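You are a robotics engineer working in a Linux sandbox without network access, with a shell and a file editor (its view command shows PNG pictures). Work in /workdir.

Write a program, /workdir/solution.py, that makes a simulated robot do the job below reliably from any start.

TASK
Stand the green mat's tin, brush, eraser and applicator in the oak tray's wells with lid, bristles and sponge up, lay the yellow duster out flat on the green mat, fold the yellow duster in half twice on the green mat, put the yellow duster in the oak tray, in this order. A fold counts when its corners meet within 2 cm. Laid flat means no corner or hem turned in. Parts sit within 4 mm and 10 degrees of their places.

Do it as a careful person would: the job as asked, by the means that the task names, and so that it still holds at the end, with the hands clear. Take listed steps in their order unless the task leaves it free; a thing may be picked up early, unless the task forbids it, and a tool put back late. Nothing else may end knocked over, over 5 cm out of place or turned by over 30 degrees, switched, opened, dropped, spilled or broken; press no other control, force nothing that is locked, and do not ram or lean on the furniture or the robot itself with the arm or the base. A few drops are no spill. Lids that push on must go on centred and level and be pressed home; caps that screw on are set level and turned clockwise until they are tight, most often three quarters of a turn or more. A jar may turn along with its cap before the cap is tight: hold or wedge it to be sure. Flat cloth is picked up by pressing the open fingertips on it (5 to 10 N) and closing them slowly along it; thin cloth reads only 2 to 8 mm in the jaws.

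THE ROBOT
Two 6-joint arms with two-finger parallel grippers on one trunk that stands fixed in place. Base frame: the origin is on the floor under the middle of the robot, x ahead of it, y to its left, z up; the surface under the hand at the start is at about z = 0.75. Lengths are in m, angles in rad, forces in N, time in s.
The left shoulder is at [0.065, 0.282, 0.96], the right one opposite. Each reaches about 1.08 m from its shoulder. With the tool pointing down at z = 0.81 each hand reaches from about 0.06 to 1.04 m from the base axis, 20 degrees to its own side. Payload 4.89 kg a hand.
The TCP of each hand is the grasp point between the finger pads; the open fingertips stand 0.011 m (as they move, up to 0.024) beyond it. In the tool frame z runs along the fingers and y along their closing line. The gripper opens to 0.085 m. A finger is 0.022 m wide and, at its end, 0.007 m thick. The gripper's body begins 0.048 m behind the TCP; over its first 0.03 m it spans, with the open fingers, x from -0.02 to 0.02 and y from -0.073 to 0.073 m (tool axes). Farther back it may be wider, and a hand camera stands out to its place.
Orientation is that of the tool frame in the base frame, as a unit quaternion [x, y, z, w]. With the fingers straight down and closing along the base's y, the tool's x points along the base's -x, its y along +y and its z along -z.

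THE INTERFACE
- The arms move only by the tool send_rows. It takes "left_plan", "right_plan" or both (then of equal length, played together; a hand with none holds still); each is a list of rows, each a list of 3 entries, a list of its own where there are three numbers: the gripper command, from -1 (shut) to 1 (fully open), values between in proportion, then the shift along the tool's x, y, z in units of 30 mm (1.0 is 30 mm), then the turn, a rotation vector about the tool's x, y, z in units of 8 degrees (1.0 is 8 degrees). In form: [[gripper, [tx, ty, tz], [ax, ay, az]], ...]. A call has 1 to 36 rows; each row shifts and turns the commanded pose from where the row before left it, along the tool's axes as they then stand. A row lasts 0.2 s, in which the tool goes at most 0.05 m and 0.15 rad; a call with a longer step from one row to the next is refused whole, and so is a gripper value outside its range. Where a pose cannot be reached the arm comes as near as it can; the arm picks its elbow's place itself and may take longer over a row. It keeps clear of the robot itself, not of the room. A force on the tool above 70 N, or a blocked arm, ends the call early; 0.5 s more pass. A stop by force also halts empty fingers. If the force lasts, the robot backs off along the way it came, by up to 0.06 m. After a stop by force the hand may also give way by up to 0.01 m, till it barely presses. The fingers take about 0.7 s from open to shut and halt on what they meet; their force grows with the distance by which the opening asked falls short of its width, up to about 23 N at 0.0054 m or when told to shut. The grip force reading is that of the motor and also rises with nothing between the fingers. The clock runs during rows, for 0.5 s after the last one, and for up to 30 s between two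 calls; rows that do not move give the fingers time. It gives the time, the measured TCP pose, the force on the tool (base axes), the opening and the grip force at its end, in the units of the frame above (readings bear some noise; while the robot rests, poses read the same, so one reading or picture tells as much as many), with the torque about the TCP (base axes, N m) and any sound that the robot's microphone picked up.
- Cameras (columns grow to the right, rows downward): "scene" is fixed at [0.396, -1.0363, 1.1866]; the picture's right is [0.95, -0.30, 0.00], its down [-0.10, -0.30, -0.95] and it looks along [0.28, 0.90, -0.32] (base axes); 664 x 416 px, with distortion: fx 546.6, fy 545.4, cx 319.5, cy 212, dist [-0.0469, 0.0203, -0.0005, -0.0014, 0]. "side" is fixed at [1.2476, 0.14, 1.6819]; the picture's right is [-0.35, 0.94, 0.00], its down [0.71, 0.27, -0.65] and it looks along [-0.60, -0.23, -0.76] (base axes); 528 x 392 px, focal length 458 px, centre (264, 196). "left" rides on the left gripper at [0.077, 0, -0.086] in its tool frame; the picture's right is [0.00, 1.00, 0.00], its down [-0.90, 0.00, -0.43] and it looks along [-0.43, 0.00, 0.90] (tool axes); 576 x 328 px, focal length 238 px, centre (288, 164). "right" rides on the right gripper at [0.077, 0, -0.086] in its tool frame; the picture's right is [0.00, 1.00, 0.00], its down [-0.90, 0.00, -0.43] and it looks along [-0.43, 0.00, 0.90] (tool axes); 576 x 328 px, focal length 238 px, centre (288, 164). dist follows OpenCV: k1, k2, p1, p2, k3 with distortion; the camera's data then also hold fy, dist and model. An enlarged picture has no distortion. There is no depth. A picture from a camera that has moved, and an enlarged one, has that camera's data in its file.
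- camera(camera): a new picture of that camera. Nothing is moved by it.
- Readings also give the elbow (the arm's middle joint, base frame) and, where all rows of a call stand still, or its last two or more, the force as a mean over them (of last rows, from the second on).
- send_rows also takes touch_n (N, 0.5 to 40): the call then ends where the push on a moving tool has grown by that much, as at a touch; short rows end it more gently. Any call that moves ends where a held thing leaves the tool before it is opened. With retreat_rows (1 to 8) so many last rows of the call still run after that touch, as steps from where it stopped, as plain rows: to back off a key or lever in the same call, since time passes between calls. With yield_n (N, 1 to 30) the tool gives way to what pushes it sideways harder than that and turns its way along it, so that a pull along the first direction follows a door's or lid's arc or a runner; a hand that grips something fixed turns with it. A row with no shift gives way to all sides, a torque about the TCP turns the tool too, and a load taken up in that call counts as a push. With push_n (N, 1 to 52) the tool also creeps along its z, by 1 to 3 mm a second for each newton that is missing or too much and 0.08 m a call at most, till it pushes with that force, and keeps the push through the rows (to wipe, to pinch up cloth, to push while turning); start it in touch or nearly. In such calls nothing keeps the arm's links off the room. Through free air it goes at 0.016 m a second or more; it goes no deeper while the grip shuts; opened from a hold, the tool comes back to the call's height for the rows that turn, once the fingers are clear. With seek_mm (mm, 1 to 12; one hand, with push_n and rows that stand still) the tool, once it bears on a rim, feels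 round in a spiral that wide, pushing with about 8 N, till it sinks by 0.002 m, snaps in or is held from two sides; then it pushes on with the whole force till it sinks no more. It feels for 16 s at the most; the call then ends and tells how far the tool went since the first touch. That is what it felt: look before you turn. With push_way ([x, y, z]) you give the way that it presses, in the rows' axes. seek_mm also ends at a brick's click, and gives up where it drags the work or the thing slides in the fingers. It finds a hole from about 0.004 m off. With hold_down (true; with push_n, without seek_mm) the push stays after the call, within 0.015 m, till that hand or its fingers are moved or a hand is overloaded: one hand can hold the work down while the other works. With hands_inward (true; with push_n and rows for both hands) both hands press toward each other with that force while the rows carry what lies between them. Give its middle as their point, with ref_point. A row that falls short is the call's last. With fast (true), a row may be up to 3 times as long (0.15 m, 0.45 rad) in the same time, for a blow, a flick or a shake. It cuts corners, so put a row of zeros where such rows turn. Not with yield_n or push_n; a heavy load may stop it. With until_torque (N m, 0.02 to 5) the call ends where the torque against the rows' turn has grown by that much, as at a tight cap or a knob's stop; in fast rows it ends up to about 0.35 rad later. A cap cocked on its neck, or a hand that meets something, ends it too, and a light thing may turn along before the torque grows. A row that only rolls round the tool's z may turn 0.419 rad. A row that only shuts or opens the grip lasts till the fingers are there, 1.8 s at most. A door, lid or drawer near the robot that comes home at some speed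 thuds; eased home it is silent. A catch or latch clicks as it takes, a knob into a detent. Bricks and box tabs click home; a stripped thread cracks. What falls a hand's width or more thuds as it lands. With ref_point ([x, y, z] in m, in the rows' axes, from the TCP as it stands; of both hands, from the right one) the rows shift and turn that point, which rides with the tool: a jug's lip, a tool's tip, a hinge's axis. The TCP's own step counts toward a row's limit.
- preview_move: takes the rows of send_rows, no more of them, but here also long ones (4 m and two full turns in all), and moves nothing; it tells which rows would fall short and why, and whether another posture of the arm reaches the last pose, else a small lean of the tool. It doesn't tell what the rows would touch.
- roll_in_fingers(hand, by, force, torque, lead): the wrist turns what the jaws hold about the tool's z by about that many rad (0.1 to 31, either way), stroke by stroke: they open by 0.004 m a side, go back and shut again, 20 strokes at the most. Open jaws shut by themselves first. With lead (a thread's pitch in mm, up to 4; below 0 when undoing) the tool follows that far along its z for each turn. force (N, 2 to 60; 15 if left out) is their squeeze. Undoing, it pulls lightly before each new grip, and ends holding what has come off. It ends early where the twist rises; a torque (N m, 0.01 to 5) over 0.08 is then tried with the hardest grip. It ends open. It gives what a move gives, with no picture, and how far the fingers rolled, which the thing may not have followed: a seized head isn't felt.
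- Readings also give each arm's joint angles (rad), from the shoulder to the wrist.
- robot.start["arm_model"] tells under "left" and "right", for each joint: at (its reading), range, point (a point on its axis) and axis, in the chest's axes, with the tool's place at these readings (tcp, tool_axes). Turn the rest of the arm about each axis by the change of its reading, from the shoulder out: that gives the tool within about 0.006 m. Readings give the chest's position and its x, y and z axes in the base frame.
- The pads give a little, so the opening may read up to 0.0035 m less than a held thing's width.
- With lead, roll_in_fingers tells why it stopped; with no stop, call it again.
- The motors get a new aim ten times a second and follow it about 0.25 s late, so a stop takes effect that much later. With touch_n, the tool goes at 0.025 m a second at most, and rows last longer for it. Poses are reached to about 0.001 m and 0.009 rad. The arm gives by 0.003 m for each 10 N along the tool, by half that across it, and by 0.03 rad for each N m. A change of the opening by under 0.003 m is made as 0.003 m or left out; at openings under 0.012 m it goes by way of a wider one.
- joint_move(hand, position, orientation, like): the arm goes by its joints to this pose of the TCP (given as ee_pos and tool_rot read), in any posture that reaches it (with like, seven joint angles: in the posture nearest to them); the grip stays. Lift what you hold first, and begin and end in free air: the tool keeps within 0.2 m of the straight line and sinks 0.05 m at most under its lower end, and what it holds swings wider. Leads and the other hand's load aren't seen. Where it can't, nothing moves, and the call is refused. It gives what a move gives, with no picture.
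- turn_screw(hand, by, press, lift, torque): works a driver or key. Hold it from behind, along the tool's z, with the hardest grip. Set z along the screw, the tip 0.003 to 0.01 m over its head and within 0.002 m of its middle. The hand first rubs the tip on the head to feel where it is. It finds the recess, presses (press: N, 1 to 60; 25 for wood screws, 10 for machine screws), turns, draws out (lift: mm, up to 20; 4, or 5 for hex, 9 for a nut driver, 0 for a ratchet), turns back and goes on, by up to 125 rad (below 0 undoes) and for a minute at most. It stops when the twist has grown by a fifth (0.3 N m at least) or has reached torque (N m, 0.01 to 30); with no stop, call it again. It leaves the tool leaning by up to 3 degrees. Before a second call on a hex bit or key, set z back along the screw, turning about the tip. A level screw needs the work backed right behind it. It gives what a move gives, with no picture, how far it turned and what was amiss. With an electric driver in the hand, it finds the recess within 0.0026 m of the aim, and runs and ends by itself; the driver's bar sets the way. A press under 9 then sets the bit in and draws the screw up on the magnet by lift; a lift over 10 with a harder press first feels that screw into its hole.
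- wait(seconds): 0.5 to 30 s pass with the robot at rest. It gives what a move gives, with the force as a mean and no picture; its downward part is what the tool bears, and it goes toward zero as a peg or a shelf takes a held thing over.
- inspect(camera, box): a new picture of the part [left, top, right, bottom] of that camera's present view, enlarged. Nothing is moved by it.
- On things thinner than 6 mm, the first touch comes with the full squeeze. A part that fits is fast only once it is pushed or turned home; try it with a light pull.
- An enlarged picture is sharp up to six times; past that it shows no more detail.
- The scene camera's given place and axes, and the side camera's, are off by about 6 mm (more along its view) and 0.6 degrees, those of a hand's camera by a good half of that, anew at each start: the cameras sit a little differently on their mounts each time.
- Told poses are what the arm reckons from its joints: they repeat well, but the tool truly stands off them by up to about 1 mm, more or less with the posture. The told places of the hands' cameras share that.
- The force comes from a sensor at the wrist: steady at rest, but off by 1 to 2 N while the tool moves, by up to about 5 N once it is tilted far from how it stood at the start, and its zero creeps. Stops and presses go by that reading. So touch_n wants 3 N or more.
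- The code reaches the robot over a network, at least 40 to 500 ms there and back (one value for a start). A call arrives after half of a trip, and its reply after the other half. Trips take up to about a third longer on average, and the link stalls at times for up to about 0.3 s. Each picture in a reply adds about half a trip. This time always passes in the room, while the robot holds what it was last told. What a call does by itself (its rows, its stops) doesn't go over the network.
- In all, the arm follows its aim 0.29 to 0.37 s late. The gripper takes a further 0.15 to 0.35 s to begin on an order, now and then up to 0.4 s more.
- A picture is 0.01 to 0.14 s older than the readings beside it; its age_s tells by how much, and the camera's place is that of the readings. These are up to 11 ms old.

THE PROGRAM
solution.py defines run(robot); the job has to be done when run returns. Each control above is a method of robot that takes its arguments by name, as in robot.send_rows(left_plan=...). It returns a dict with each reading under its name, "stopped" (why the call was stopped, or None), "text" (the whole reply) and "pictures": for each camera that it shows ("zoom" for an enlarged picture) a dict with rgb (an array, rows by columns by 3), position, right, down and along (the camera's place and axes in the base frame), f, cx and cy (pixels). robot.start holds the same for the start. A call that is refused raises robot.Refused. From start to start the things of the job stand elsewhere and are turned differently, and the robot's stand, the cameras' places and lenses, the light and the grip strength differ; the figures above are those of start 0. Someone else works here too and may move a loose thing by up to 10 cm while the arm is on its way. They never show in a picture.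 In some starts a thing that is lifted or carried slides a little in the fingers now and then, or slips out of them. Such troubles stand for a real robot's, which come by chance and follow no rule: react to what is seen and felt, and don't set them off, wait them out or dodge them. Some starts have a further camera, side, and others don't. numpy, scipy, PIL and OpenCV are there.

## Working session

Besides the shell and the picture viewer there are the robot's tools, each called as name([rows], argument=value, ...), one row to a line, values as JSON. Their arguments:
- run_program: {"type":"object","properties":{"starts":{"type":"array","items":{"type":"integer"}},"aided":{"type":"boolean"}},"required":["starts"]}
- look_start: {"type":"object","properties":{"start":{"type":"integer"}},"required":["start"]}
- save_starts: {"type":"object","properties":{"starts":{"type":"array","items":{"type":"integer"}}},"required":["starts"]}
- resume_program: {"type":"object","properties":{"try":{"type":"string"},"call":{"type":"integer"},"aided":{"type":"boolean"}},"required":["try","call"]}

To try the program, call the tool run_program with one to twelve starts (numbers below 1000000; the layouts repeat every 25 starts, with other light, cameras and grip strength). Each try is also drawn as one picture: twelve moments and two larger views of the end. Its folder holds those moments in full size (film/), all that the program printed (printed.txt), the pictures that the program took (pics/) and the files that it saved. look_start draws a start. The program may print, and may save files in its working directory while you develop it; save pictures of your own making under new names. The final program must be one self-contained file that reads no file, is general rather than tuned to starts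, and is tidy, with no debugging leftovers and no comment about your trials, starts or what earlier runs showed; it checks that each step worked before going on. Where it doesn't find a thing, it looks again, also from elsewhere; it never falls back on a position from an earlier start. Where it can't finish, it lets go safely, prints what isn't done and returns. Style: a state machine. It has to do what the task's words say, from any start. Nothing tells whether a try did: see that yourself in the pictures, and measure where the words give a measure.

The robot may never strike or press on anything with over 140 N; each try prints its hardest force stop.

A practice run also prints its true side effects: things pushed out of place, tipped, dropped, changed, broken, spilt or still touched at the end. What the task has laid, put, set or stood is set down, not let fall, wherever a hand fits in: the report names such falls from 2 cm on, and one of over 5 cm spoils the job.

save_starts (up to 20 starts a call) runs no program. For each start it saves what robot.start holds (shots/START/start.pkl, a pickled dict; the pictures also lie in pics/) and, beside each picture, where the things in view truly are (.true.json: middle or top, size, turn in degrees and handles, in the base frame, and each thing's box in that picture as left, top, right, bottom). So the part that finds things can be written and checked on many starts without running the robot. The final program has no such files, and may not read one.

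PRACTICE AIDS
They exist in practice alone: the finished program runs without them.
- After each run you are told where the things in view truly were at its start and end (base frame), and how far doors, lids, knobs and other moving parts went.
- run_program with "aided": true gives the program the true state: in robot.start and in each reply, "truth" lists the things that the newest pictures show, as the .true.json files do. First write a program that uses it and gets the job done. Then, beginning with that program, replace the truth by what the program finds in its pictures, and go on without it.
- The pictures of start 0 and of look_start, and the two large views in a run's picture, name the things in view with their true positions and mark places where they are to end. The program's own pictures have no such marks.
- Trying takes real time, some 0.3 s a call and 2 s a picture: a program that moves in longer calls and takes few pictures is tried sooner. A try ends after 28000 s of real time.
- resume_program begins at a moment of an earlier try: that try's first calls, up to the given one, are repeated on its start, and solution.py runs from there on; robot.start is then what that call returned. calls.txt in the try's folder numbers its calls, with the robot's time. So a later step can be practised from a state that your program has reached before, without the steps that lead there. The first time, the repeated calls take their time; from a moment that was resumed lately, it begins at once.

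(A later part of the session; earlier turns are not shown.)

```bash
cd /workdir/dev && cat p8_duster.py
```

```text
from p7_cloth import *  # build: drop


# ---------------------------------------------------------------- laying out and folding the duster

# How far along the lay, how high and how far leant the fingertips go, from the laid cloth's middle.
DIAGONAL_LAY = ((0.12, 1.14, 0.0), (0.24, 1.02, 0.0), (0.24, 0.961, 0.0), (0.03, 0.797, 0.0), (0.0, 0.769, 0.0))
HEM_LAY = ((0.188, 1.05, 0.2), (0.188, 1.036, 0.2), (0.135, 1.007, 0.3), (-0.078, 0.800, 0.6), (-0.1215, 0.7746, 0.7))
FOLD_LAY = ((-0.128, 0.926, -0.1), (-0.128, 0.901, -0.1), (-0.080, 0.8765, -0.2), (0.033, 0.789, -0.5), (0.064, 0.7746, -0.7))
# The first fold's held end as it is lifted: how far forward, to the left, up and leant.
FLAG_LIFT = ((0.01, -0.03, 0.08, 0.5), (0.02, -0.07, 0.14, 0.35), (0.02, -0.08, 0.16, 0.25))
# The strip's held end: how far ahead of the end that rests, how high, and how far the right hand leans.
END_LAY = ((-0.06, 0.31, 0.4), (-0.15, 0.30, 0.4), (-0.15, 0.225, 0.4), (0.06, 0.22, 0.4),
           (0.125, 0.122, 0.4), (0.096, 0.108, 0.5), (0.056, 0.082, 0.6))
END_RETURN = ((0.022, 0.045, 0.7), (0.004, 0.018, 0.7))
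FLAG_TURN = -0.5            # of the cloth that hangs from that end, from the strip's length
SKEW = 0.3                  # of the right hand's clamp from the strip's length
TRAIL = 0.07                # from the fingers that draw the folded duster to the point about which it swings
# How far past the compartment's middle and how high the fingertips draw it.
TRAY_LAY = ((-0.23, 0.779), (-0.135, 0.807), (-0.06, 0.807), (0.0, 0.802), (0.05, 0.785), (0.06, 0.776))


def lay_keys(frame, lay):
    return [(*frame.out((s, 0.0)), z, frame.angle, lean) for s, z, lean in lay]


def nearer_hand(xy):
    return min(HANDS, key=lambda hand: apart(xy, SHOULDER[hand][:2]))


class Duster(Hands):
    """Spreads the duster, folds it twice and takes it to the tray."""

    def __init__(self, rig, eyes, kit):
        super().__init__(rig, eyes, kit)
        self.place = None           # where it was last seen or laid
        self.loose = None           # where its four corners lie, if it is folded
        self.outline = None
        self.floor = None           # a chart of the mat
        self.room = None            # and how far each of its cells is from what stands there

    # ---- looking

    def search(self):
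        """Looks over the table for the duster, from one place after the other."""
        for spot in self.kit.mat.out([(-0.1, 0.45), (-0.1, -0.05), (-0.05, 0.2), (-0.1, -0.4), (-0.1, 0.7)]):
            pictures = self.eyes.overview({nearer_hand(spot): spot - (0.08, 0.0)})
            blob = spot_duster(pictures, self.kit.tray, spot, 0.5, MAT_Z, 0.004)
            if blob:
                return blob.centre
        raise Setback("the duster was not found")

    def see(self, half, angle=0.0):
        """Looks straight down on the duster, expected within `half` of its last place; gives its outline."""
        blob = None
        for _ in range(4):
            if self.place is None:
                self.place = self.search()
            hand, z = nearer_hand(self.place), max(MAT_Z, min(FLOOR_Z, self.kit.level(self.place))) + 0.002
            yaws = [angle + SIDE[hand] * quarter * math.pi / 2 for quarter in (0, 1, -1)]
            picture = self.eyes.peer(hand, at(self.place, z), 0.03 + 2.3 * half, half, yaws)
            blob = spot_duster([picture], self.kit.tray, self.place, half + 0.08, z)
            self.place = blob.centre if blob else None
            if blob and blob.whole:
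                break
            half = min(0.22, half + 0.04)
        if not blob:
            raise Setback("the duster was not found")
        self.outline = Outline(blob)
        return self.outline

    def square(self, side, angle, slack):
        """The frame, size and corners of the outline if it is a square with about this side, else None."""
        frame, size, corners = self.outline.box(angle)
        note("box", frame.centre, math.degrees(frame.angle), size * 1000, "corners", (np.abs(corners) - size / 2) * 1000, "fill", self.outline.area / size.prod()); truth(self.rig, "box")  # dbg
        if (np.abs(size - side).max() < slack and (size / 2 - np.abs(corners)).max() < 0.004 + slack
                and abs(self.outline.area / size.prod() - 1) < 0.04):
            return frame, size, frame.out(corners)
        return None

    def opened(self):
        """Whether the outline is that of a single layer, but for its hems."""
        return self.outline.area > 0.68 * HEM ** 2

    def see_stack(self, angle):
        """Looks at the folded duster, whose second fold lies toward `angle`, and closely at its loose corners."""
        self.see(0.11, angle)
        shape = self.square(HEM / 2, angle, 0.016)
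        if not shape:
            raise Setback("the duster does not lie as a folded square")
        frame, size, _ = shape
        spot = at(frame.out(0.022 - size / 2), self.outline.blob.chart.z)
        hand = nearer_hand(spot[:2])
        stack = Stack(self.outline, frame, size, self.eyes.peer(hand, spot, 0.2, 0.05))
        truth(self.rig, "loose")  # dbg
        return stack

    def on_mat(self, points):
        return MAT.beyond(self.kit.mat.into(points)).max() < 0

    # ---- choosing places

    def chart_mat(self):
        """Notes how much room there is on the mat; the tray is given twice the berth of other things."""
        mat = self.kit.mat
        pictures = self.eyes.overview({"left": mat.out((-0.2, 0.12)), "right": mat.out((-0.2, -0.23))})
        self.floor = chart = Chart(pictures, mat.out((0.0, -0.1)), 0.32, MAT_Z, 0.004)
        free = cv2.morphologyEx(np.uint8(chart.green | chart.yellow | ~chart.seen), cv2.MORPH_CLOSE, chart.disc(0.008))
        taken = (free == 0) & (MAT.beyond(mat.into(chart.xy)) < -0.012)
        self.room = np.minimum(ndimage.distance_transform_edt(~taken) * chart.cell, TRAY.beyond(self.kit.tray.into(chart.xy)) / 2)

    def leftmost(self, size, x, angle, margin):
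        """The frame farthest to the left on the mat, at this x and angle, that has room for a rectangle, or None."""
        mat, rim = self.kit.mat, Shape(size, MAT_Z, blunt=0.0).edge[::3, :2]
        inside = np.vstack([rim * share for share in (1.0, 0.75, 0.5, 0.25)])
        for y in np.arange(0.1, -0.25, -0.005):
            frame = Frame(mat.out((x, y)), mat.angle + angle)
            points = frame.out(inside)
            local = mat.into(points)
            if local[:, 1].min() > 0.02 - MAT.size[1] / 2 and self.floor.value(self.room, points[local[:, 0] > -0.27]).min() > margin:
                return frame
        return None

    def best_place(self, frames, cost=lambda frame: 0.0):
        frames = [frame for frame in frames if frame]
        if not frames:
            raise Setback("there is no room for the duster on the mat")
        return min(frames, key=cost)

    def flat_place(self, next_pinch, overhang):
        """Where both hands can lay the duster flat, and then pinch it `next_pinch` beyond its middle."""
        mat, pair = self.kit.mat, Pair(HEM / 2 - INSET, {hand: -math.pi / 2 for hand in HANDS})

        def cost(frame):
            strain = max(pair.poses(*key)[1] for key in lay_keys(frame, HEM_LAY)[1::3])
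            lean = max(pinch_pose(hand, frame.out((next_pinch, SIDE[hand] * pair.half)), frame.angle + math.pi / 2, MAT_Z, 0.04)[1]
                       for hand in HANDS)
            cramped = max(0.0, 0.55 - frame.out((HEM_LAY[-1][0], pair.half))[0])
            return (3 * strain ** 6 + lean + 20 * cramped + 0.3 * abs(frame.angle - mat.angle)
                    + 1.5 * abs(mat.into(frame.centre)[0] + 0.045))

        return self.best_place([self.leftmost((HEM, HEM), x + HEM / 2 * along(angle).sum() + 0.014 - MAT.size[0] / 2, angle, 0.025)
                                for angle in np.radians(np.arange(0, 41, 5)) for x in np.arange(-overhang, 0.06, 0.015)], cost)

    # ---- spreading

    def free_to_pinch(self, xy):
        local = self.kit.tray.into(xy)
        return TRAY.beyond(local) > 0.035 or np.abs(local - COMPARTMENT).max() < 0.055

    def pick_up(self, by_tip):
        """Pinches the duster by its sharpest tip, or else well inside its outline; gives the hand.

        A folded duster is pinched near its loose corners, from which it opens best.
        """
        outline = self.see(0.17)
        tips = [tip for tip in outline.corners(0.012, 2.0).values() if self.free_to_pinch(tip.point)
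                and self.kit.mat.into(tip.point)[0] > -MAT.size[0] / 2 - 0.02
                and apart(tip.point, SHOULDER[nearer_hand(tip.point)][:2]) < 0.95]
        loose, self.loose = self.loose, None
        if by_tip and tips and loose is None:
            tip = min(tips, key=lambda corner: corner.angle)
            tries, yaw = [(tip.point + tip.inward * inside, gap) for _, inside, gap in PINCHES[:2]], heading(tip.inward)
        else:
            chart, depth = outline.blob.chart, ndimage.distance_transform_edt(outline.blob.mask)
            inner = chart.xy[::5, ::5][depth[::5, ::5] > min(30, 0.7 * depth.max())]
            handy = SHOULDER[nearer_hand(outline.centre)][:2] if loose is None else loose
            place = min(inner, key=lambda xy: apart(xy, handy) + (not self.free_to_pinch(xy)))
            tries, yaw = [(place, 0.044), (place, 0.056)], heading(outward(nearer_hand(place), place))
        place = tries[0][0]
        hand = "left" if apart(place, SHOULDER["left"][:2]) < 0.88 else nearer_hand(place)
        note("pick", hand, place, yaw); truth(self.rig, "heap")  # dbg
        self.pinch({hand: tries}, {hand: yaw + math.pi * (abs(wrap(yaw - heading(outward(hand, place)))) > 2.6)})
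        return hand

    def lay_diagonal(self, holder):
        """Gets two opposite corners into the hands and lays the duster down as a triangle."""
        mat = self.kit.mat
        angle, twists = mat.angle + 0.38, {hand: -SIDE[hand] * math.pi / 2 for hand in HANDS}
        frame = Frame(mat.out((-0.185, 0.035)) - 0.19 * across(along(angle)), angle)
        keys = lay_keys(frame, DIAGONAL_LAY)
        self.place = mat.out((-0.07, -0.08))
        for _ in range(5):
            length = self.take_lowest(holder, mat.out((np.clip(0.76 - mat.centre[0], -0.11, 0.1), 0.04)))
            note("length", length)  # dbg
            self.shift([OTHER[holder]], 0.04 * UP)
            self.move({hand: [pose] for hand, pose in Pair(max(0.1, length / 2 - 0.02), twists).poses(*keys[0])[0].items()})
            self.holding(*HANDS)
            if length > 0.335:
                break
            self.hand_over(holder)
            holder = OTHER[holder]
            self.eyes.travel({holder: self.rig.aim[holder]})
        else:
            raise Setback("no two opposite corners of the duster could be taken")
        pair = Pair(length / 2 - 0.02, twists)
        self.stretch(pair, min(0.19, length / 2 + 0.007), keys[0], 0.005)
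        truth(self.rig, "stretched")  # dbg
        self.sweep(pair, keys, 0.015)
        self.place = frame.out((0.08, 0.0))
        self.rig.fingers(HANDS, [0.025])
        self.move({h: [(self.rig.aim[h][0] + at(SIDE[h] * 0.03 * frame.axes[1], rise), self.rig.aim[h][1]) for rise in (0.01, 0.06)]
                   for h in HANDS}, 0.015)

    def twists(self, grips, angle, frame):
        """Each hand's yaw from the held hem's heading: one that its wrist allows throughout, camera on the high side."""
        def demerit(hand, twist):
            pose, lean = pinch_pose(hand, grips[hand], angle + twist, MAT_Z, 0.04)
            pair = Pair(HEM / 2 - INSET, {h: twist for h in HANDS})
            rolls = [posture(hand, *pose)[1]] + [posture(hand, *pair.poses(*key)[0][hand])[1] for key in lay_keys(frame, HEM_LAY)]
            return 10 * (max(np.abs(np.unwrap(rolls))) > MAX_ROLL) - pose[1][2, 0] + 0.02 * max(np.abs(rolls))
        return {hand: min((-math.pi / 2, math.pi / 2), key=lambda twist: demerit(hand, twist)) for hand in HANDS}

    def lift_and_lay(self, twists, drift, slack, frame, lay):
        """Lifts the cloth that both hands have pinched, takes up the slack between them and lays it down in a frame."""
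        left, right = (self.tips(hand)[:2] for hand in HANDS)
        pair, middle, keys = Pair(apart(left, right) / 2 + 0.001, twists), (left + right) / 2, lay_keys(frame, lay)
        angle, top = frame.angle + wrap(heading(-across(left - right)) - frame.angle), keys[0][2] + 0.015
        self.sweep(pair, [(*middle, MAT_Z + 0.04, angle, 0.0), (*(middle + drift), MAT_Z + 0.6 * (top - MAT_Z), angle, 0.0),
                          (*(middle + drift), top, angle, 0.0), (*keys[0][:2], top, *keys[0][3:]), keys[0]], 0.025)
        if slack > 0.004:
            self.stretch(pair, pair.half + slack / 2, keys[0], 0.0015)
        self.rig.robot.wait(seconds=1)
        truth(self.rig, "hang")  # dbg
        self.sweep(pair, keys, 0.015)
        self.place = frame.centre

    def best_hem(self):
        """The best hem that both hands can pinch, or None; the far one was not held last, and so is the cleanest."""
        options = []
        for hem in self.outline.hems():
            grips = [hem.spot(hand, *PINCHES[0][:2]) for hand in HANDS]
            lean = max(pinch_pose(hand, xy, hem.angle + math.pi / 2, MAT_Z, 0.04)[1] for hand, xy in zip(HANDS, grips))
            note("hem", hem.flaw, hem.length, lean, *grips, hem.inward)  # dbg
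            if lean < 0.6 and all(self.free_to_pinch(xy) and self.kit.mat.into(xy)[0] > -0.24 for xy in grips):
                options.append((hem.flaw + 0.02 * lean + (0.05 if self.opened() else 0.012) * hem.inward[0], hem))
        return min(options, key=lambda option: option[0])[1] if options else None

    def lay_by_hem(self, hem):
        """Lays the duster out by a hem: flat on the mat by a clean far one, else so that the far one is in reach next."""
        clean = self.opened() and hem.flaw < 0.025 and hem.inward @ along(hem.angle) < 0
        frame = self.flat_place(0.0, 0.0) if clean else self.flat_place(HEM / 2 - 0.02, 0.1)
        note("lay", clean, self.kit.mat.into(frame.centre), math.degrees(frame.angle), hem.length)  # dbg
        tries = {hand: [(hem.spot(hand, aside, inside), gap) for aside, inside, gap in PINCHES[not self.opened() and corner.angle > 1.2:]]
                 for hand, corner in hem.corners.items()}
        angle = frame.angle + wrap(hem.angle - frame.angle)
        twists = self.twists({hand: tries[hand][0][0] for hand in HANDS}, angle, frame)
        self.pinch(tries, {hand: angle + twists[hand] for hand in HANDS})
        self.lift_and_lay(twists, hem.inward * 0.09, min(0.03, HEM - hem.length), frame, HEM_LAY)
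        self.slide_out({hand: frame.axes[0] for hand in HANDS})
        return frame.angle

    def smooth(self, corner, inward):
        """Lays a curled corner down with a slanting stroke outward."""
        hand = nearer_hand(corner)
        ahead = heading(outward(hand, corner))
        self.stroke(hand, ahead + wrap(heading(inward) - ahead, math.pi),
                    [at(corner + inside * inward, height) for inside, height in ((0.04, 0.028), (0.02, 0.009), (0.01, 0.004))])

    # ---- folding

    def fold_across(self, corners):
        """Lifts the flat duster by the middles of its side hems, so that it hangs in two halves, and lays it down.

        The strip then runs away from the robot, and the left hand keeps hold of its near end; gives its heading.
        """
        right, left = corners[:2].mean(0), corners[2:].mean(0)
        inset = 0.012 * unit(left - right)
        x = max(-0.04, 0.73 - self.kit.mat.centre[0])
        strip = self.best_place(self.leftmost((HEM, HEM / 2), x, angle, 0.04) for angle in (-0.2, 0.0, -0.4))
        note("strip", self.kit.mat.into(strip.centre), strip.angle)  # dbg
        self.pinch({"right": [(right + inset, 0.04)], "left": [(left - inset, 0.04)]}, dict.fromkeys(HANDS, heading(-inset)))
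        self.lift_and_lay(dict.fromkeys(HANDS, -math.pi / 2), 0.0, 0.0, Frame(strip.centre, strip.angle + math.pi / 2), FOLD_LAY)
        self.slide_out({"right": -strip.axes[1]})
        truth(self.rig, "strip")  # dbg
        return strip.angle

    def take_double_corner(self, angle):
        """Lifts the first fold's held end until the two corners beside it hang free, and clamps these."""
        rig, held = self.rig, Frame(self.tips("left")[:2], angle)
        lift = [leant("left", at(held.out((x, y)), MAT_Z + z), angle, -lean * held.axes[1])[0] for x, y, z, lean in FLAG_LIFT]
        clamp = at(held.out(np.add(FLAG_LIFT[-1][:2], (-0.024, 0.005))), MAT_Z + FLAG_LIFT[-1][2] - 0.11)
        before, rot = self.reach_under(clamp, angle + FLAG_TURN, 0.08, 0.5)
        aside = at(-0.12 * held.axes[1], 0.12)
        rig.play(rig.route({"right": [(rig.aim["right"][0] + aside, rig.aim["right"][1]), (before + aside, rot),
                                      (before + 0.06 * UP, rot), (before, rot)]}), {"right": [OPEN]})
        self.move({"left": lift + lift[-1:] * 3}, 0.015)
        note("flag", self.tips("left"), clamp); self.eyes.look("right"); truth(rig, "flag")  # dbg
        self.move({"right": [self.reach_under(clamp, angle + FLAG_TURN, 0.0, 0.5)] * 2}, 0.02)
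        rig.fingers(["right"], [0.0])
        note("clamp", self.tips("right"), rig.gap("right")); self.eyes.look("right"); truth(rig, "clamp")  # dbg
        self.holding(*HANDS)

    def carry_end(self, end, width, keys):
        """Moves the strip's held end through keys, which count from the frame of the end that rests."""
        ways = {hand: [] for hand in HANDS}
        for forward, height, lean in keys:
            left = at(end.out((forward + 0.012, min(0.132 - width / 2, width / 2 - 0.012))), MAT_Z + height)
            right = at(end.out((forward + 0.026, 0.009 - width / 2)), MAT_Z + height)
            ways["left"].append(leant("left", left, end.angle, -0.7 * end.axes[1])[0])
            ways["right"].append(leant("right", right, end.angle + math.pi / 2 - SKEW, lean * along(end.angle - SKEW))[0])
        self.move(ways, 0.015)
        self.holding(*HANDS)

    def resting_end(self, end):
        """The frame and the width of the strip's end that lies on the mat, near the frame `end`."""
        z = MAT_Z + 0.003
        blob = spot_duster([self.eyes.look("left", at(end.centre, z), 0.11)], self.kit.tray, end.centre, 0.16, z)
        if not blob:
            raise Setback("the strip's end is not seen on the mat")
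        outline = Outline(blob)
        pairs = [outline.double_corner(end.out((0.0, side * HEM / 4)), end.angle + side * 0.75 * math.pi) for side in (-1, 1)]
        right, left = np.mean(pairs, 1)
        note("resting", right, left, end.into(right) * 1000, end.into(left) * 1000, apart(right, left), "stagger", apart(*pairs[0]))  # dbg
        if apart((right + left) / 2, end.centre) > 0.05 or abs(apart(right, left) - HEM / 2) > 0.025 or apart(*pairs[0]) > 0.017:
            raise Setback("the strip's end did not come to lie straight")
        return Frame((right + left) / 2, heading(-across(left - right))), apart(right, left)

    def fold_along(self):
        """Lifts the strip, combs its free end over the table's edge, lays half of it down and brings the held end back."""
        spot = self.best_place([self.leftmost((HEM / 2 + 0.04, HEM / 2), -0.1, 0.0, 0.045)])
        end = Frame(spot.out((-HEM / 4, 0.0)), spot.angle)
        self.carry_end(end, HEM / 2, END_LAY[:2])
        self.rig.robot.wait(seconds=1)
        truth(self.rig, "hang")  # dbg
        self.carry_end(end, HEM / 2, END_LAY[2:])
        self.place = spot.centre
        truth(self.rig, "hover")  # dbg
        end, width = self.resting_end(end)
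        self.carry_end(end, width, END_RETURN)
        note("down", self.tips("left"), self.tips("right")); truth(self.rig, "down")  # dbg
        self.slide_out({"left": -end.axes[1], "right": along(end.angle - SKEW)})
        self.place = end.out((HEM / 4, 0.0))
        return end.angle

    def draw_taut(self, stack):
        """Draws the second fold's slack out of the top layer, so that its corner comes over the others."""
        frame = stack.frame
        place = frame.out(stack.short + (0.028, 0.022) - stack.size / 2)
        self.stroke("right", frame.angle - math.pi / 2, [at(place + 0.01 * frame.axes[0], 0.035), at(place, 0.005)],
                    -min(0.02, stack.short[0] - 0.002) * frame.axes[0])

    # ---- putting away

    def sled_way(self, stack, size, aside):
        """The places and headings by which the stack's fold, held `aside` from its middle, is drawn into the tray."""
        lane = Frame(self.kit.tray.out(COMPARTMENT), self.kit.tray.angle + math.pi / 2)
        start = stack.out((size[0] / 2 - BITE - TRAIL, 0.0))
        ahead = lane.into(start)[1] / -(stack.axes[0] @ lane.axes[1])
        bend, straight = start + ahead * stack.axes[0], lane.out((-0.195, 0.0))
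        ease = bend - min(ahead, 1.3 * apart(bend, straight)) * stack.axes[0]
        trail = [(start, stack.axes[0])]
        trail += [((1 - t) ** 2 * ease + 2 * t * (1 - t) * bend + t * t * straight, unit((1 - t) * (bend - ease) + t * (straight - bend)))
                  for t in np.linspace(0, 1, 9)]
        trail += [(lane.out((s - TRAIL, 0.0)), lane.axes[0]) for s, _ in TRAY_LAY[2:]]
        tips = [xy + TRAIL * way + aside * across(way) for xy, way in trail]
        return [(at(tip, np.interp(lane.into(tip)[0], *zip(*TRAY_LAY))), heading(way)) for tip, (_, way) in zip(tips, trail)]

    def towing(self, stack, hand, twist, aside):
        """A hand's poses, and their strains, as it draws the stack into the tray."""
        return zip(*[squarely(hand, tip, angle + twist) for tip, angle in self.sled_way(stack.frame, stack.size, aside)])

    def take_stack(self, stack):
        """Pinches the stack by its second fold with the hand that can best draw it into the tray; gives that and its twist."""
        def demerit(hand, twist):
            poses, strains = self.towing(stack, hand, twist, 0.0)
            rolls = np.unwrap([posture(hand, *pose)[1] for pose in poses])
            camera = min((p + rot @ CAMERA_AT)[2] for p, rot in poses[-4:])
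            return (10 * (np.abs(rolls).max() > MAX_ROLL) + max(strains) + 10 * max(0.0, 0.865 - camera)
                    + pinch_pose(hand, fold, frame.angle + twist, MAT_Z, 0.04)[1] / 2)

        frame, fold = stack.frame, stack.frame.out((stack.size[0] / 2, 0.0))
        hand, twist = min(((hand, twist) for hand in HANDS for twist in (-math.pi / 2, math.pi / 2)), key=lambda way: demerit(*way))
        self.pinch_fold(hand, fold, -frame.axes[0], frame.angle + twist)
        note("sled", hand, twist, demerit(hand, twist), frame.into(self.tips(hand)[:2])); truth(self.rig, "pinched")  # dbg
        return hand, twist

    def leave_fold(self, hand, way):
        self.rig.fingers([hand], [0.02])
        self.shift([hand], *[at(0.005 * way, rise) for rise in (0.03, 0.08)])

    def tug(self, stack):
        """Draws the stack a short way over the mat, which shows whether a pinch takes its layers evenly."""
        (hand, _), way = self.take_stack(stack), stack.frame.axes[0]
        self.shift([hand], at(0.04 * way, 0.004), at(0.04 * way, -0.002), step=0.012)
        self.leave_fold(hand, way)
        self.place = stack.frame.out((0.03, 0.0))

    def put_away(self, stack):
        """Draws the stack by its second fold into the tray, low enough that it never hangs."""
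        hand, twist = self.take_stack(stack)
        poses, _ = self.towing(stack, hand, twist, stack.frame.into(self.tips(hand)[:2])[1])
        self.place = None
        self.move({hand: poses}, 0.012)
        truth(self.rig, "in")  # dbg
        self.holding(hand)
        self.leave_fold(hand, self.kit.tray.axes[1])
        self.place = self.kit.tray.out(COMPARTMENT)

    def clear_of_walls(self):
        """Whether the outline lies on the floor of the tray's compartment."""
        return (np.abs(self.kit.tray.into(self.outline.line) - COMPARTMENT) - COMPARTMENT_SIZE / 2).max() < -0.002

    def slide_to_middle(self, stack):
        """Slides the whole stack, with a finger pressed on it, to the middle of the compartment."""
        middle = self.kit.tray.out(COMPARTMENT)
        pull = capped(middle - stack.frame.centre, 0.04)
        hand = nearer_hand(middle)
        self.stroke(hand, heading(outward(hand, middle)), [at(middle - pull, height) for height in (0.05, 0.008)], pull)
        self.place = middle

    def let_go(self):
        """Sets down whatever the hands hold of the duster, and opens them."""
        rig = self.rig
        holders = sorted(filter(self.holds, HANDS), key=lambda hand: -self.tips(hand)[2])
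        if holders and self.tips(holders[0])[2] > MAT_Z + 0.11:
            if len(holders) > 1:
                self.hand_over(holders[1])
            self.set_down(holders[0])
            self.place = self.kit.mat.out((-0.07, -0.08))
        elif holders:
            rig.play(rig.route({h: [(rig.aim[h][0] - max(0.0, self.tips(h)[2] - MAT_Z - 0.02) * UP, rig.aim[h][1])] for h in holders},
                               0.01), touch_n=5)
        rig.fingers(HANDS, [0.04])
        self.lift(HANDS, 0.06)
```

```bash
cd /workdir/dev && cat p7_cloth.py p9_job.py
```

```text
from p6_outline import *  # build: drop


# ---------------------------------------------------------------- holding the duster

HANG_Z = 1.29               # of the fingertips that hold it by one corner
INSET = 0.013               # of a pinch from the side hem
# Pinches at a corner, from the neatest to the surest: how far along the hem, how far inside it, and how wide.
PINCHES = ((INSET, 0.015, 0.036), (0.016, 0.030, 0.044), (0.035, 0.036, 0.054))
BITE = 0.038                # of a pinch from the fold that it takes up
SPARE = 0.018               # by which the top layer is drawn back first, since such a pinch takes more of that one


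def tipped(hand, tip, yaw, leans, gap=0.0):
    """The pose with the fingertips at `tip` for the first of `leans` in reach, and that lean's rank from 0 to 1."""
    for k, lean in enumerate(leans):
        rot = tool(yaw, lean)
        p = tip - fingertip(gap) * rot[:, 2]
        if posture(hand, p, rot)[0] <= MAX_SPAN:
            return (p, rot), k / len(leans)
    return (p, rot), 1.0


def leant(hand, tip, yaw, lean):
    """As `tipped`, for one lean, to which as much of an outward lean is added as it takes to reach."""
    return tipped(hand, tip, yaw, [lean + t * outward(hand, tip) for t in np.arange(0.0, 1.3, 0.02)])


def squarely(hand, tip, yaw):
    """As `leant` for an upright tool, but turned so that, however it leans, its pads still stand along `yaw`."""
    (_, rot), _ = leant(hand, tip, yaw, np.zeros(2))
    return leant(hand, tip, yaw - wrap(heading(-rot[:, 0]) - yaw), np.zeros(2))


def laying_leans(hand, tip, way, least):
    """Leans from `least` along `way` on, first further that way and then round toward the arm's reach."""
    swing = wrap(heading(outward(hand, tip)) - heading(way))
    most = max(least, 1.0 * math.cos(swing))
    first = [size * way for size in np.arange(least, most, 0.03)]
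    return first + [(1 - t) * most * way + t * 1.25 * outward(hand, tip) for t in np.linspace(0, 1, 30)]


def pinch_pose(hand, xy, yaw, z, gap, tilt=(0.0, 0.0)):
    """The pose with both fingertips on the level z, leant about their closing line only; also gives the lean."""
    way = along(yaw) * np.sign(along(yaw) @ outward(hand, xy))
    for lean in np.arange(0.0, 0.9, 0.03):
        rot = tool(yaw, lean * way + tilt)
        p = at(xy + way * min(0.008, 0.08 * lean), z + 0.011 * math.sin(lean)) - fingertip(gap) * rot[:, 2]
        if posture(hand, p + 0.02 * UP, rot)[0] <= MAX_SPAN:
            break
    return (p, rot), lean


class Pair:
    """Both hands on one line of the cloth: their distance from its middle and their yaws from its heading."""

    def __init__(self, half, twists):
        self.half, self.twists = half, twists

    def poses(self, x, y, z, angle, lean):
        """Both hands' poses, with the line's middle at x, y, z and the tips leant along `angle`, and their strain.

        Where that is out of reach, both hands stay back together.
        """
        way = along(angle)
        for back in np.arange(0.0, 0.1, 0.005):
            poses, strains = {}, []
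            for hand in HANDS:
                tip = at((x - back, y) + SIDE[hand] * self.half * across(way), z)
                leans = laying_leans(hand, tip, way if lean >= 0 else -way, abs(lean))
                poses[hand], strain = tipped(hand, tip, angle + self.twists[hand], leans)
                strains.append(strain)
            if max(strains) < 1:
                break
        return poses, max(strains) + 5 * back


class Hands:
    """The ways in which the fingers take, move and leave the cloth."""

    def __init__(self, rig, eyes, kit):
        self.rig, self.eyes, self.kit = rig, eyes, kit

    def holds(self, hand):
        return self.rig.asked[hand] == 0 and self.rig.gap(hand) > 0.0008

    def holding(self, *hands):
        if not all(self.holds(hand) for hand in hands):
            raise Setback("the duster is not in the fingers")

    def tips(self, hand):
        p, rot = self.rig.pose(hand)
        return p + rot[:, 2] * fingertip(0.0)

    def move(self, ways, step=0.03):
        stopped = self.rig.play(self.rig.route(ways, step))
        if stopped:
            raise Setback(f"a hand was stopped: {stopped}")

    def shift(self, hands, *shifts, step=0.02):
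        self.move({h: [(self.rig.aim[h][0] + s, self.rig.aim[h][1]) for s in shifts] for h in hands}, step)

    def lift(self, hands, height):
        """Raises hands from the cloth; a jolt as they come free does not stop them for good."""
        path = self.rig.route({h: [(self.rig.aim[h][0] + height * UP, self.rig.aim[h][1])] * 3 for h in hands}, 0.012)
        if self.rig.play(path):
            self.rig.play({h: poses[-1:] * 3 for h, poses in path.items()})

    def touch_down(self, poses, gaps):
        """Brings open fingertips from above to their poses."""
        above = {h: (p + 0.04 * UP, rot) for h, (p, rot) in poses.items()}
        if not any(self.holds(hand) for hand in HANDS):
            self.eyes.travel(above, max(gaps.values()))
        self.rig.play(self.rig.route({h: [pose] * 3 for h, pose in above.items()}), {h: [gap] for h, gap in gaps.items()})
        self.move({h: [pose] for h, pose in poses.items()}, 0.012)

    def pinch(self, tries, yaws):
        """Presses the fingertips on the cloth, shuts them along it and lifts a little to try the hold.

        Each hand goes through its `tries`, a place and an opening each, until it has a hold.
        """
        rig = self.rig
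        for k in range(max(map(len, tries.values()))):
            grips = {h: tries[h][k] for h in tries if k < len(tries[h]) and not self.holds(h)}
            if not grips:
                break
            self.touch_down({h: pinch_pose(h, xy, yaws[h], self.kit.level(xy) + 0.002, gap)[0] for h, (xy, gap) in grips.items()},
                            {h: gap for h, (_, gap) in grips.items()})
            rig.play({h: [rig.aim[h]] * 6 for h in grips},
                     {h: np.array([3, 3, 3, 2, 1, 0]) * gap / 3 for h, (_, gap) in grips.items()}, push_n=7)
            first = [(h, gap, round(pinch_pose(h, xy, yaws[h], MAT_Z, gap)[1], 2), rig.gap(h)) for h, (xy, gap) in grips.items()]  # dbg
            self.lift(grips, 0.035)
            note("pinched", k, first, [rig.gap(h) for h in grips])  # dbg
        self.holding(*tries)

    def press(self, hand, force, pull=(0.0, 0.0)):
        """Presses the fingertips down where they are, and then draws them by `pull`."""
        rig = self.rig
        rig.play({hand: [rig.aim[hand]] * 4}, push_n=force)
        if any(pull):
            (p, rot), count = rig.aim[hand], max(5, math.ceil(np.linalg.norm(pull) / 0.004))
            rig.play({hand: [(p + at(pull, 0) * min(1, k / count), rot) for k in range(1, count + 2)]}, push_n=force)

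    def pinch_fold(self, hand, fold, way, yaw):
        """Pins all layers down with one finger, `way` from their fold, and rolls the fold up to it with the other."""
        rig, gap, tilt = self.rig, BITE + 0.008, 0.01
        start = fold + way * (BITE - SPARE - gap / 2)
        self.touch_down({hand: pinch_pose(hand, start, yaw, MAT_Z + 0.005, gap, way * tilt)[0]}, {hand: gap})
        self.press(hand, 3, way * SPARE)
        self.press(hand, 7)
        p, rot = rig.aim[hand]
        gaps = [*np.repeat(np.linspace(gap, 0.012, 9)[1:], 3), *[0.0] * 5]
        rig.play({hand: [(p + at(way, -tilt) * (gap - g) / 2 - 0.0021 * UP - rot[:, 2] * (fingertip(g) - fingertip(gap)), rot)
                         for g in gaps]}, {hand: gaps})
        self.shift([hand], *[0.004 * UP] * 3, 0.015 * UP, step=0.005)
        note("fold pinched", hand, rig.gap(hand), self.tips(hand))  # dbg
        self.holding(hand)

    def stroke(self, hand, yaw, way, pull=(0.0, 0.0)):
        """Lowers the shut fingers along a way of x, y and height, presses on the cloth, and draws them by `pull`."""
        poses = [pinch_pose(hand, point[:2], yaw, self.kit.level(way[-1][:2]) + point[2], 0.0)[0] for point in way]
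        self.eyes.travel({hand: poses[0]}, 0.0)
        self.move({hand: poses[1:]}, 0.006)
        self.press(hand, 3, pull)
        self.lift([hand], 0.04)

    def sweep(self, pair, keys, step):
        """Moves a pair of hands through keys of x, y, z, heading and lean."""
        keys, dense = np.array(keys, float), []
        for a, b in zip(keys, keys[1:]):
            count = math.ceil(max(apart(a[:3], b[:3]) + pair.half * abs(b[3] - a[3]), 1e-6) / step)
            dense += [pair.poses(*(a + (b - a) * k / count))[0] for k in range(1, count + 1)]
        self.move({hand: [poses[hand] for poses in dense] for hand in HANDS}, 0.045)
        self.holding(*HANDS)

    def stretch(self, pair, half, key, step):
        """Widens a pair of hands to `half`, or until the cloth between them is taut."""
        pair.half = half
        if self.rig.play(self.rig.route({hand: [pose] for hand, pose in pair.poses(*key)[0].items()}, step), touch_n=4):
            pair.half = min(half, apart(self.tips("left"), self.tips("right")) / 2)
        note("stretch", half, pair.half)  # dbg

    def slide_out(self, ways):
        """Opens fingers that lean along each hand's way and draws them back from the cloth."""
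        aim = self.rig.aim
        self.rig.fingers(ways, [0.02])
        self.move({h: [(aim[h][0] + at(-back * way, rise), aim[h][1]) for back, rise in ((0.04, 0.016), (0.045, 0.07))]
                   for h, way in ways.items()}, 0.02)

    def hand_over(self, giver):
        """Leaves the hanging cloth to the other hand, and draws the giver's fingers out of it along their length."""
        rig, taker = self.rig, OTHER[giver]
        away, yaw = np.array([-0.14, 0.26 * SIDE[giver]]), heading(-rig.aim[giver][1][:, 0])
        rig.fingers([giver], [OPEN])
        rig.go(giver, leant(giver, self.tips(taker) + at(away, 0.24), yaw, -0.6 * unit(away))[0], step=0.02)
        if not self.holds(taker):
            self.set_down(giver)
        self.holding(taker)

    def set_down(self, hand):
        """Lays whatever hangs from a hand on the mat, and lets go of it."""
        rig, mat = self.rig, self.kit.mat
        self.eyes.travel({hand: rig.aim[hand]})
        top = at(self.tips(hand), max(1.18, self.tips(hand)[2]))
        way = [top] + [at(mat.out(xy), z) for xy, z in (((-0.02, -0.1), 1.18), ((-0.02, -0.1), 1.05), ((-0.17, -0.05), MAT_Z + 0.02))]
        rig.go(hand, *[leant(hand, tip, heading(outward(hand, mat.centre)), np.zeros(2))[0] for tip in way], step=0.025)
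        rig.fingers([hand], [0.06])
        self.lift([hand], 0.08)

    def reach_under(self, point, azimuth, back, dip=0.445):
        """The pose of a hand that comes from aside, its camera below it, `back` short of the point."""
        rot = tool(azimuth, along(azimuth) * (math.pi / 2 - dip))
        return point - at(along(azimuth), 0) * back, rot

    def take_lowest(self, holder, spot):
        """Hangs the cloth over a spot and takes its lowest tip with the other hand; gives the length between."""
        rig, taker = self.rig, OTHER[holder]
        azimuth = heading(outward(taker, spot)) - SIDE[taker] * 0.7
        yaw, top = azimuth + math.pi, at(spot, HANG_Z)
        hang = tipped(holder, top, yaw, [t * outward(holder, spot) for t in np.arange(0, 1.4, 0.03)])[0]
        p, rot = rig.aim[holder]
        self.move({holder: [(at(p, HANG_Z), reaching(holder, at(p, HANG_Z), heading(-rot[:, 0]))), hang]})
        self.holding(holder)
        for attempt in range(4):
            tip, lines = top + at(along(yaw) * 0.05, -0.35), []
            aside = min((azimuth - 0.8, azimuth + 0.8), key=lambda a: abs(posture(taker, *self.reach_under(tip, a, 0.2))[0] - 0.5))
            first, last = (azimuth, aside) if attempt % 2 else (aside, azimuth)
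            for way, back in ((first, 0.2), (last, 0.2), (last, 0.08)):
                view = self.reach_under(tip + 0.015 * UP, way, back)
                rig.go(taker, view, view, view, gap=0.07)
                line = lowest_tip(self.eyes.look(taker), tip)
                if line is None:
                    raise Setback("the duster is not seen to hang from the hand")
                lines.append(line)
                tip = meeting(lines) if len(lines) > 1 else line[1]
                note("tip", tip, self.rig.pose(taker)[0])  # dbg
            truth(rig, "hanging")  # dbg
            self.move({taker: [self.reach_under(tip + 0.016 * UP, last, -0.005 * (attempt > 1))] * 2}, 0.02)
            rig.fingers([taker], [0.0])
            self.holding(holder)
            if self.holds(taker):
                return apart(top, tip)
            rig.go(taker, self.reach_under(tip, last, 0.2), gap=0.07)
        raise Setback("the duster's lowest corner was missed")
from p8_duster import *  # build: drop


# ---------------------------------------------------------------- the job

MEET = 0.016                # the most that the corners may be seen apart


class Job:
    """The job as a state machine: each state does one step, checks it, and gives the state that comes next."""

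    def __init__(self, robot):
        self.rig = Rig(robot)
        self.eyes = Eyes(self.rig)
        self.kit = self.duster = None
        self.visits = {}
        self.shape = None           # the duster's frame, size and corners, when it lies flat
        self.stack = None           # the duster, when it lies folded
        self.touches = 0            # that it has had since it was laid down
        self.tugs = 0               # that it has had since it was folded
        self.even = False           # whether the last of these left its layers in place
        self.heading = 0.0          # of the duster's edges, as last laid
        self.lays = 0               # since it last hung by a corner
        self.undone = ["the kit is not in its wells", "the duster is not laid flat",
                       "the duster is not folded twice", "the duster is not in the tray"]
        self.reached = 0
        # For each state: how often it may be tried, and the state that follows a setback in it.
        self.rules = {
            self.survey: (6, self.survey),
            self.stow: (20, self.stow),
            self.check_kit: (6, self.check_kit),
            self.prepare: (4, self.prepare),
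            self.spread: (16, self.spread),
            self.lay_out: (48, self.lay_out),
            self.smooth: (24, self.lay_out),
            self.fold: (8, self.spread),
            self.check_fold: (60, self.spread),
            self.tug: (24, self.check_fold),
            self.put_away: (8, self.check_fold),
            self.check_tray: (16, self.spread),
            self.finish: (3, self.finish),
        }

    def run(self):
        state = self.survey
        state = getattr(self, "first", state)  # dbg
        while state:
            limit, fallback = self.rules[state]
            self.visits[state] = self.visits.get(state, 0) + 1
            if self.visits[state] > limit:
                break
            note("STATE", state.__name__)  # dbg
            if self.rig.robot.time > CAP: break  # dbg
            try:
                state = state()
            except (Setback, self.rig.robot.Refused) as why:
                print(f"{state.__name__}: {why}")
                note("SETBACK", why); self.duster and truth(self.rig, "setback")  # dbg
                self.free_hands()
                state = fallback
        with contextlib.suppress(Setback, self.rig.robot.Refused):
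            self.eyes.rest()
        for part in self.undone[self.reached:]:
            print("Not done:", part)

    def free_hands(self):
        with contextlib.suppress(Setback, self.rig.robot.Refused):
            if self.duster:
                self.duster.let_go()

    def survey(self):
        """Finds the mat and the tray, each time from other places."""
        shift = np.array([(0.0, 0.0), (0.06, -0.1), (0.06, 0.1)][(self.visits[self.survey] - 1) % 3])
        mat = spot_mat(self.eyes.overview({hand: shift + (0.57, 0.22 * SIDE[hand] - 0.05) for hand in HANDS}))
        tray = mat and spot_tray(self.eyes.overview({"left": mat.out(shift + (-0.15, 0.2))}))
        if not tray:
            raise Setback("the mat and the tray were not both found")
        note("mat", mat.centre, mat.angle, "tray", tray.centre, tray.angle)  # dbg
        self.kit = Kit(self.rig, self.eyes, mat, tray)
        return self.stow

    def stow(self):
        name = next(name for name in ITEMS if name not in self.kit.stowed)
        self.kit.survey()
        self.kit.stow(name)
        return self.stow if len(self.kit.stowed) < len(ITEMS) else self.check_kit

    def check_kit(self):
        self.reached = 1
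        return self.prepare

    def prepare(self):
        """Gets both cameras and the chart of the mat ready for the duster."""
        for hand in HANDS:
            self.kit.calibrate(hand)
        self.duster = Duster(self.rig, self.eyes, self.kit)
        self.duster.chart_mat()
        import pickle; pickle.dump((self.eyes.error, self.eyes.balance, {h: self.rig.robot.start["pictures"][h] for h in HANDS}, (self.kit.mat.centre, self.kit.mat.angle), (self.kit.tray.centre, self.kit.tray.angle), self.duster.floor.rgb, self.duster.room), open("state.pkl", "wb"))  # dbg
        return self.spread

    def spread(self):
        """Opens the duster out in the air and lays it down as a triangle."""
        self.reached, self.lays, self.heading = 1, 0, self.kit.mat.angle
        self.duster.lay_diagonal(self.duster.pick_up(by_tip=self.visits[self.spread] % 3 > 0))
        return self.lay_out

    def lay_out(self):
        """Lays the duster out by a hem, unless it lies flat on the mat already."""
        duster, self.reached = self.duster, 1
        duster.see(0.2, self.heading)
        self.shape = duster.square(HEM, self.kit.mat.angle + 0.3, 0.016)
        if self.shape and duster.on_mat(self.shape[2]) and self.lays:
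            return self.smooth
        return self.lay_again()

    def lay_again(self):
        hem = self.duster.best_hem()
        if hem is None or self.lays >= (5 if self.duster.opened() else 2):
            return self.spread
        self.lays, self.touches = self.lays + 1, 0
        self.heading = self.duster.lay_by_hem(hem)
        return self.lay_out

    def smooth(self):
        """Presses down the corners that were held, and checks that no corner or hem is turned in."""
        duster, (frame, _, corners) = self.duster, self.shape
        for corner in sorted(corners, key=lambda corner: corner @ along(self.heading))[:2]:
            duster.smooth(corner, unit(frame.centre - corner))
        self.touches += 1
        duster.see(0.18, frame.angle)
        self.shape = duster.square(HEM, frame.angle, 0.012)
        if not self.shape or not duster.on_mat(self.shape[2]):
            return self.lay_again()
        corners = self.shape[2]
        if min(map(apart, corners, np.roll(corners, 1, 0))) < HEM - 0.011:
            return self.smooth if self.touches < 2 else self.lay_again()
        self.reached = 2
        return self.fold

    def fold(self):
        duster, self.touches, self.tugs, self.even = self.duster, 0, 0, False
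        duster.take_double_corner(duster.fold_across(self.shape[2]))
        self.heading = duster.fold_along()
        return self.check_fold

    def check_fold(self):
        """Checks that the folded duster lies on the mat and that its corners meet, and draws the top one into place."""
        duster = self.duster
        self.stack = duster.see_stack(self.heading)
        if abs(self.stack.frame.angle - self.heading) > 0.4:
            raise Setback("the folded duster has been turned")
        if self.stack.short[0] > 0.010 and self.touches < 4:
            self.touches, self.even = self.touches + 1, False
            duster.draw_taut(self.stack)
            return self.check_fold
        if self.stack.spread > MEET or not duster.on_mat(duster.outline.line):
            duster.loose = self.stack.corner
            raise Setback("the folds' corners do not meet on the mat")
        self.reached = 3
        return self.put_away if self.even or self.tugs >= 3 else self.tug

    def tug(self):
        """Tries the pinch on the mat, where a layer that it pulls out of place can still be set right."""
        self.tugs, self.touches = self.tugs + 1, 0
        self.duster.tug(self.stack)
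        self.even = True
        return self.check_fold

    def put_away(self):
        self.touches = 0
        self.kit.refit_tray("left")
        self.duster.put_away(self.stack)
        return self.check_tray

    def check_tray(self):
        """Checks that the duster lies in the compartment, still folded."""
        duster = self.duster
        self.stack = duster.see_stack(self.kit.tray.angle + math.pi / 2)
        if self.stack.spread <= MEET and not duster.clear_of_walls() and self.touches < 2:
            self.touches += 1
            duster.slide_to_middle(self.stack)
            return self.check_tray
        if self.stack.spread > MEET or apart(self.stack.frame.centre, self.kit.tray.out(COMPARTMENT)) > 0.03:
            duster.loose = self.stack.corner
            raise Setback("the duster did not arrive folded in the tray")
        if LOOP(self): duster.loose = self.stack.corner; return self.spread  # dbg
        return self.finish

    def finish(self):
        self.reached = 4
        return None


def run(robot):
    robot = Spy(robot)  # dbg
    Job(robot).run()
```

```bash
cd /workdir/dev && cat ll.py nn.py seq.py dbg.py rj.txt; ./py nn.py 082_start14 255-285
```

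```text
"""ll.py RUN FROM-TO: log, shortened"""
import sys,re
lo,hi=map(int,sys.argv[2].split('-'))
for l in open(f'/workdir/runs/{sys.argv[1]}/log.txt'):
    if lo<=int(l.split()[0])<=hi and l.split()[1] not in('camera','inspect'):
        for a,b in((r'real=\S+ ',''),(r'\w+_mean force=\[[^]]*\] ?',''),(r'\w+_wrist_force','F'),('_ee_pos',''),(r'\w+_finger_gap','g'),(r'\w+_finger_force=\S+ ?',''),('stopped=None ',''),('send_rows ',''),('_plan',''),("'",''),('; the commanded pose is now the measured one',''),(', ',' '),(r'stops so far.*',''),(r'(\.\d\d\d)\d',r'\1')): l=re.sub(a,b,l)
        print(l.rstrip()[:260])
"""nn.py RUN FROM-TO [regex]: notes, shortened"""
import sys,re
lo,hi=map(int,sys.argv[2].split('-'))
for l in open(f'/workdir/runs/{sys.argv[1]}/notes.txt'):
    if lo<=int(l.split()[0])<=hi and (len(sys.argv)<4 or re.search(sys.argv[3],l)):
        l=re.sub(r' t=\d+ +',' ',l.rstrip()); l=re.sub(r' top [\d.]+ d01.*','',l); l=re.sub(r'(\d\d\.\d)\d+',r'\1',l); l=l.replace('TRUTH','T').replace(', ',' ')
        print(l[:170])
"""one compact line per start: states, lays, openness, setbacks"""
import re,json,sys,glob,numpy as np
for pat in sys.argv[1:]:
  for f in sorted(glob.glob(f'/workdir/runs/{pat}*/notes.txt')):
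    out=[]; est=0
    for l in open(f):
        w=l.split()
        if w[2]=='STATE':
            if w[3] in('spread','smooth','fold','put_away','tug','finish','check_kit'): out.append(f'{w[3].upper()}@{w[0]}')
        elif w[2]=='lay': out.append(f"{'C' if w[3]=='True' else 'r'}@{w[0]}")
        elif w[2]=='loose': est=round(float(w[-1]))
        elif w[2]=='WHOLE': out.append('**DONE**')
        elif w[2]=='length': out.append(f'L{float(w[3])*1000:.0f}')
        elif w[2]=='SETBACK': out.append('!!'+' '.join(w[3:])[-32:]+f'@{w[0]}')
        elif w[2]=='pinched' and w[3]!='0': out.append('re'+w[3])
        elif w[2]=='TRUTH' and w[3] in('box','loose'):
            C=np.array(json.loads(l[l.index('[['):l.index(']]')+2].replace(' ',',')))
            s=max(np.linalg.norm(a-b) for a in C for b in C)
            if s<70 and w[3]=='box': continue
            out.append(f'<{s:.0f}|{est}>' if s<70 else f"{float(w[w.index('open')+1])*100:.0f}%")
    print(f.split('/')[-2][4:],w[1],' '.join(out))
import json, time, numpy as np, cv2, os
class Spy:
    """logs calls"""
    def __init__(s,robot):
        s._r=robot; s.start=robot.start; s.Refused=robot.Refused; s.n=0; s.f=open('log.txt','w'); s.truth={}; s.t0=time.time(); s._note(robot.start); s.time=robot.start.get('time',0)
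    def _note(s,r):
        for t in r.get('truth',[]) or []:
            if 'centre' in t: s.truth[t['name']]=t
        s.time=r.get('time',getattr(s,'time',0))
    def __getattr__(s,name):
        fn=getattr(s._r,name)
        def call(**kw):
            s.n+=1; t=time.time()
            r=fn(**kw); s._note(r)
            short={k:(len(v) if k.endswith('_plan') else v) for k,v in kw.items()}
            keys=[k for k in r if k not in('text','truth','pictures') and not any(x in k for x in('elbow','chest','allow','torque','tool_rot','angles'))]
            s.f.write(f'{s.n} {name} {short} real={time.time()-t:.1f} '+' '.join(f'{k}={r[k]}' for k in keys)+'\n'); s.f.flush()
            return r
        return call
    def thing(s,name):
        return next(t for n,t in s.truth.items() if name in n)
def cl(rig,tag,cam='side'):
    r=rig.robot.camera(camera=cam); t=rig.robot.thing('duster')
    print('%s [call %d t=%.0f]'%(tag,rig.robot.n,rig.robot.time), t['own_corners'],t['lies_open'],t['top_z'],'gaps',rig.gap('left'),rig.gap('right'))
    return np.array(t['own_corners'])
SPY=[None]
_init=Spy.__init__
def _reg(s,robot): _init(s,robot); SPY[0]=s
Spy.__init__=_reg
def _fmt(v):
    if isinstance(v,(float,np.floating)): return '%.4g'%v if abs(v)<100 else '%.1f'%v
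    if isinstance(v,(np.ndarray,list,tuple)): return '['+' '.join(_fmt(x) for x in v)+']'
    return str(v)
def note(*a):
    s=SPY[0]; line=(f'{s.n} t={s.time:.0f} ' if s else '')+' '.join(_fmt(v) for v in a)
    if s: open('notes.txt','a').write(line+'\n')
    else: print(line)
def truth(rig,tag):
    sp=rig.robot
    if not any('duster' in n for n in sp.truth): return
    r=sp.camera(camera='scene'); t=sp.thing('duster'); C=np.array(t['own_corners'])
    d=lambda i,j:np.linalg.norm(C[i]-C[j])*1000
    note('   TRUTH',tag,np.round(C*1000).astype(int).tolist(),'open',t['lies_open'],'top',t['top_z'],'d01 12 23 30 02 13',[int(round(d(*k))) for k in((0,1),(1,2),(2,3),(3,0),(0,2),(1,3))])
    return C
CAP=1250
def LOOP(job):
    note('WHOLE JOB DONE'); return job.rig.robot.time<CAP-380
_n=[0]
def TILT(d):
    _n[0]+=1
    return (0.05,0.015)[(int(d.eyes.error['left'][0]*1e6)+_n[0])%2]


from rs import resume,pop
import dbg
def run(robot):
    global CAP
    name,first,span,code=pop()
    d=resume(robot,name,globals())
    job=Job.__new__(Job); Job.__init__(job,d.rig.robot); job.rig,job.eyes,job.kit,job.duster=d.rig,d.eyes,d.kit,d
    d.kit.calibrated=set(HANDS); d.kit.stowed=set(ITEMS)
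    CAP=dbg.CAP=d.rig.robot.time+span; job.first=getattr(job,first); exec(code,globals(),dict(job=job,d=d))
    job.run()
264 box [0.705 -0.2919] -1.024 [295.7 296.3] corners [[0.5754 -4.098] [-3.34 -3.905] [-5.603 -2.599] [1.691 1.851]] fill 0.9983
265 T box [[847 -439 760] [849 -148 760] [560 -141 771] [555 -431 769]] open 0.99
265 STATE fold
265 strip [-0.018 -0.07] -0.2
271 pinched 0 [[right 0.04 0 0.0029] [left 0.04 0 0.0019]] [0.0019 0.0019]
274 T hang [[843 -426 789] [563 -356 793] [556 -373 795] [839 -436 792]] open 0.09
277 SETBACK a hand was stopped: the arm fell short of its aim
278 T setback [[859 -356 760] [573 -296 762] [572 -297 765] [858 -354 770]] open 0.5
282 STATE spread
```

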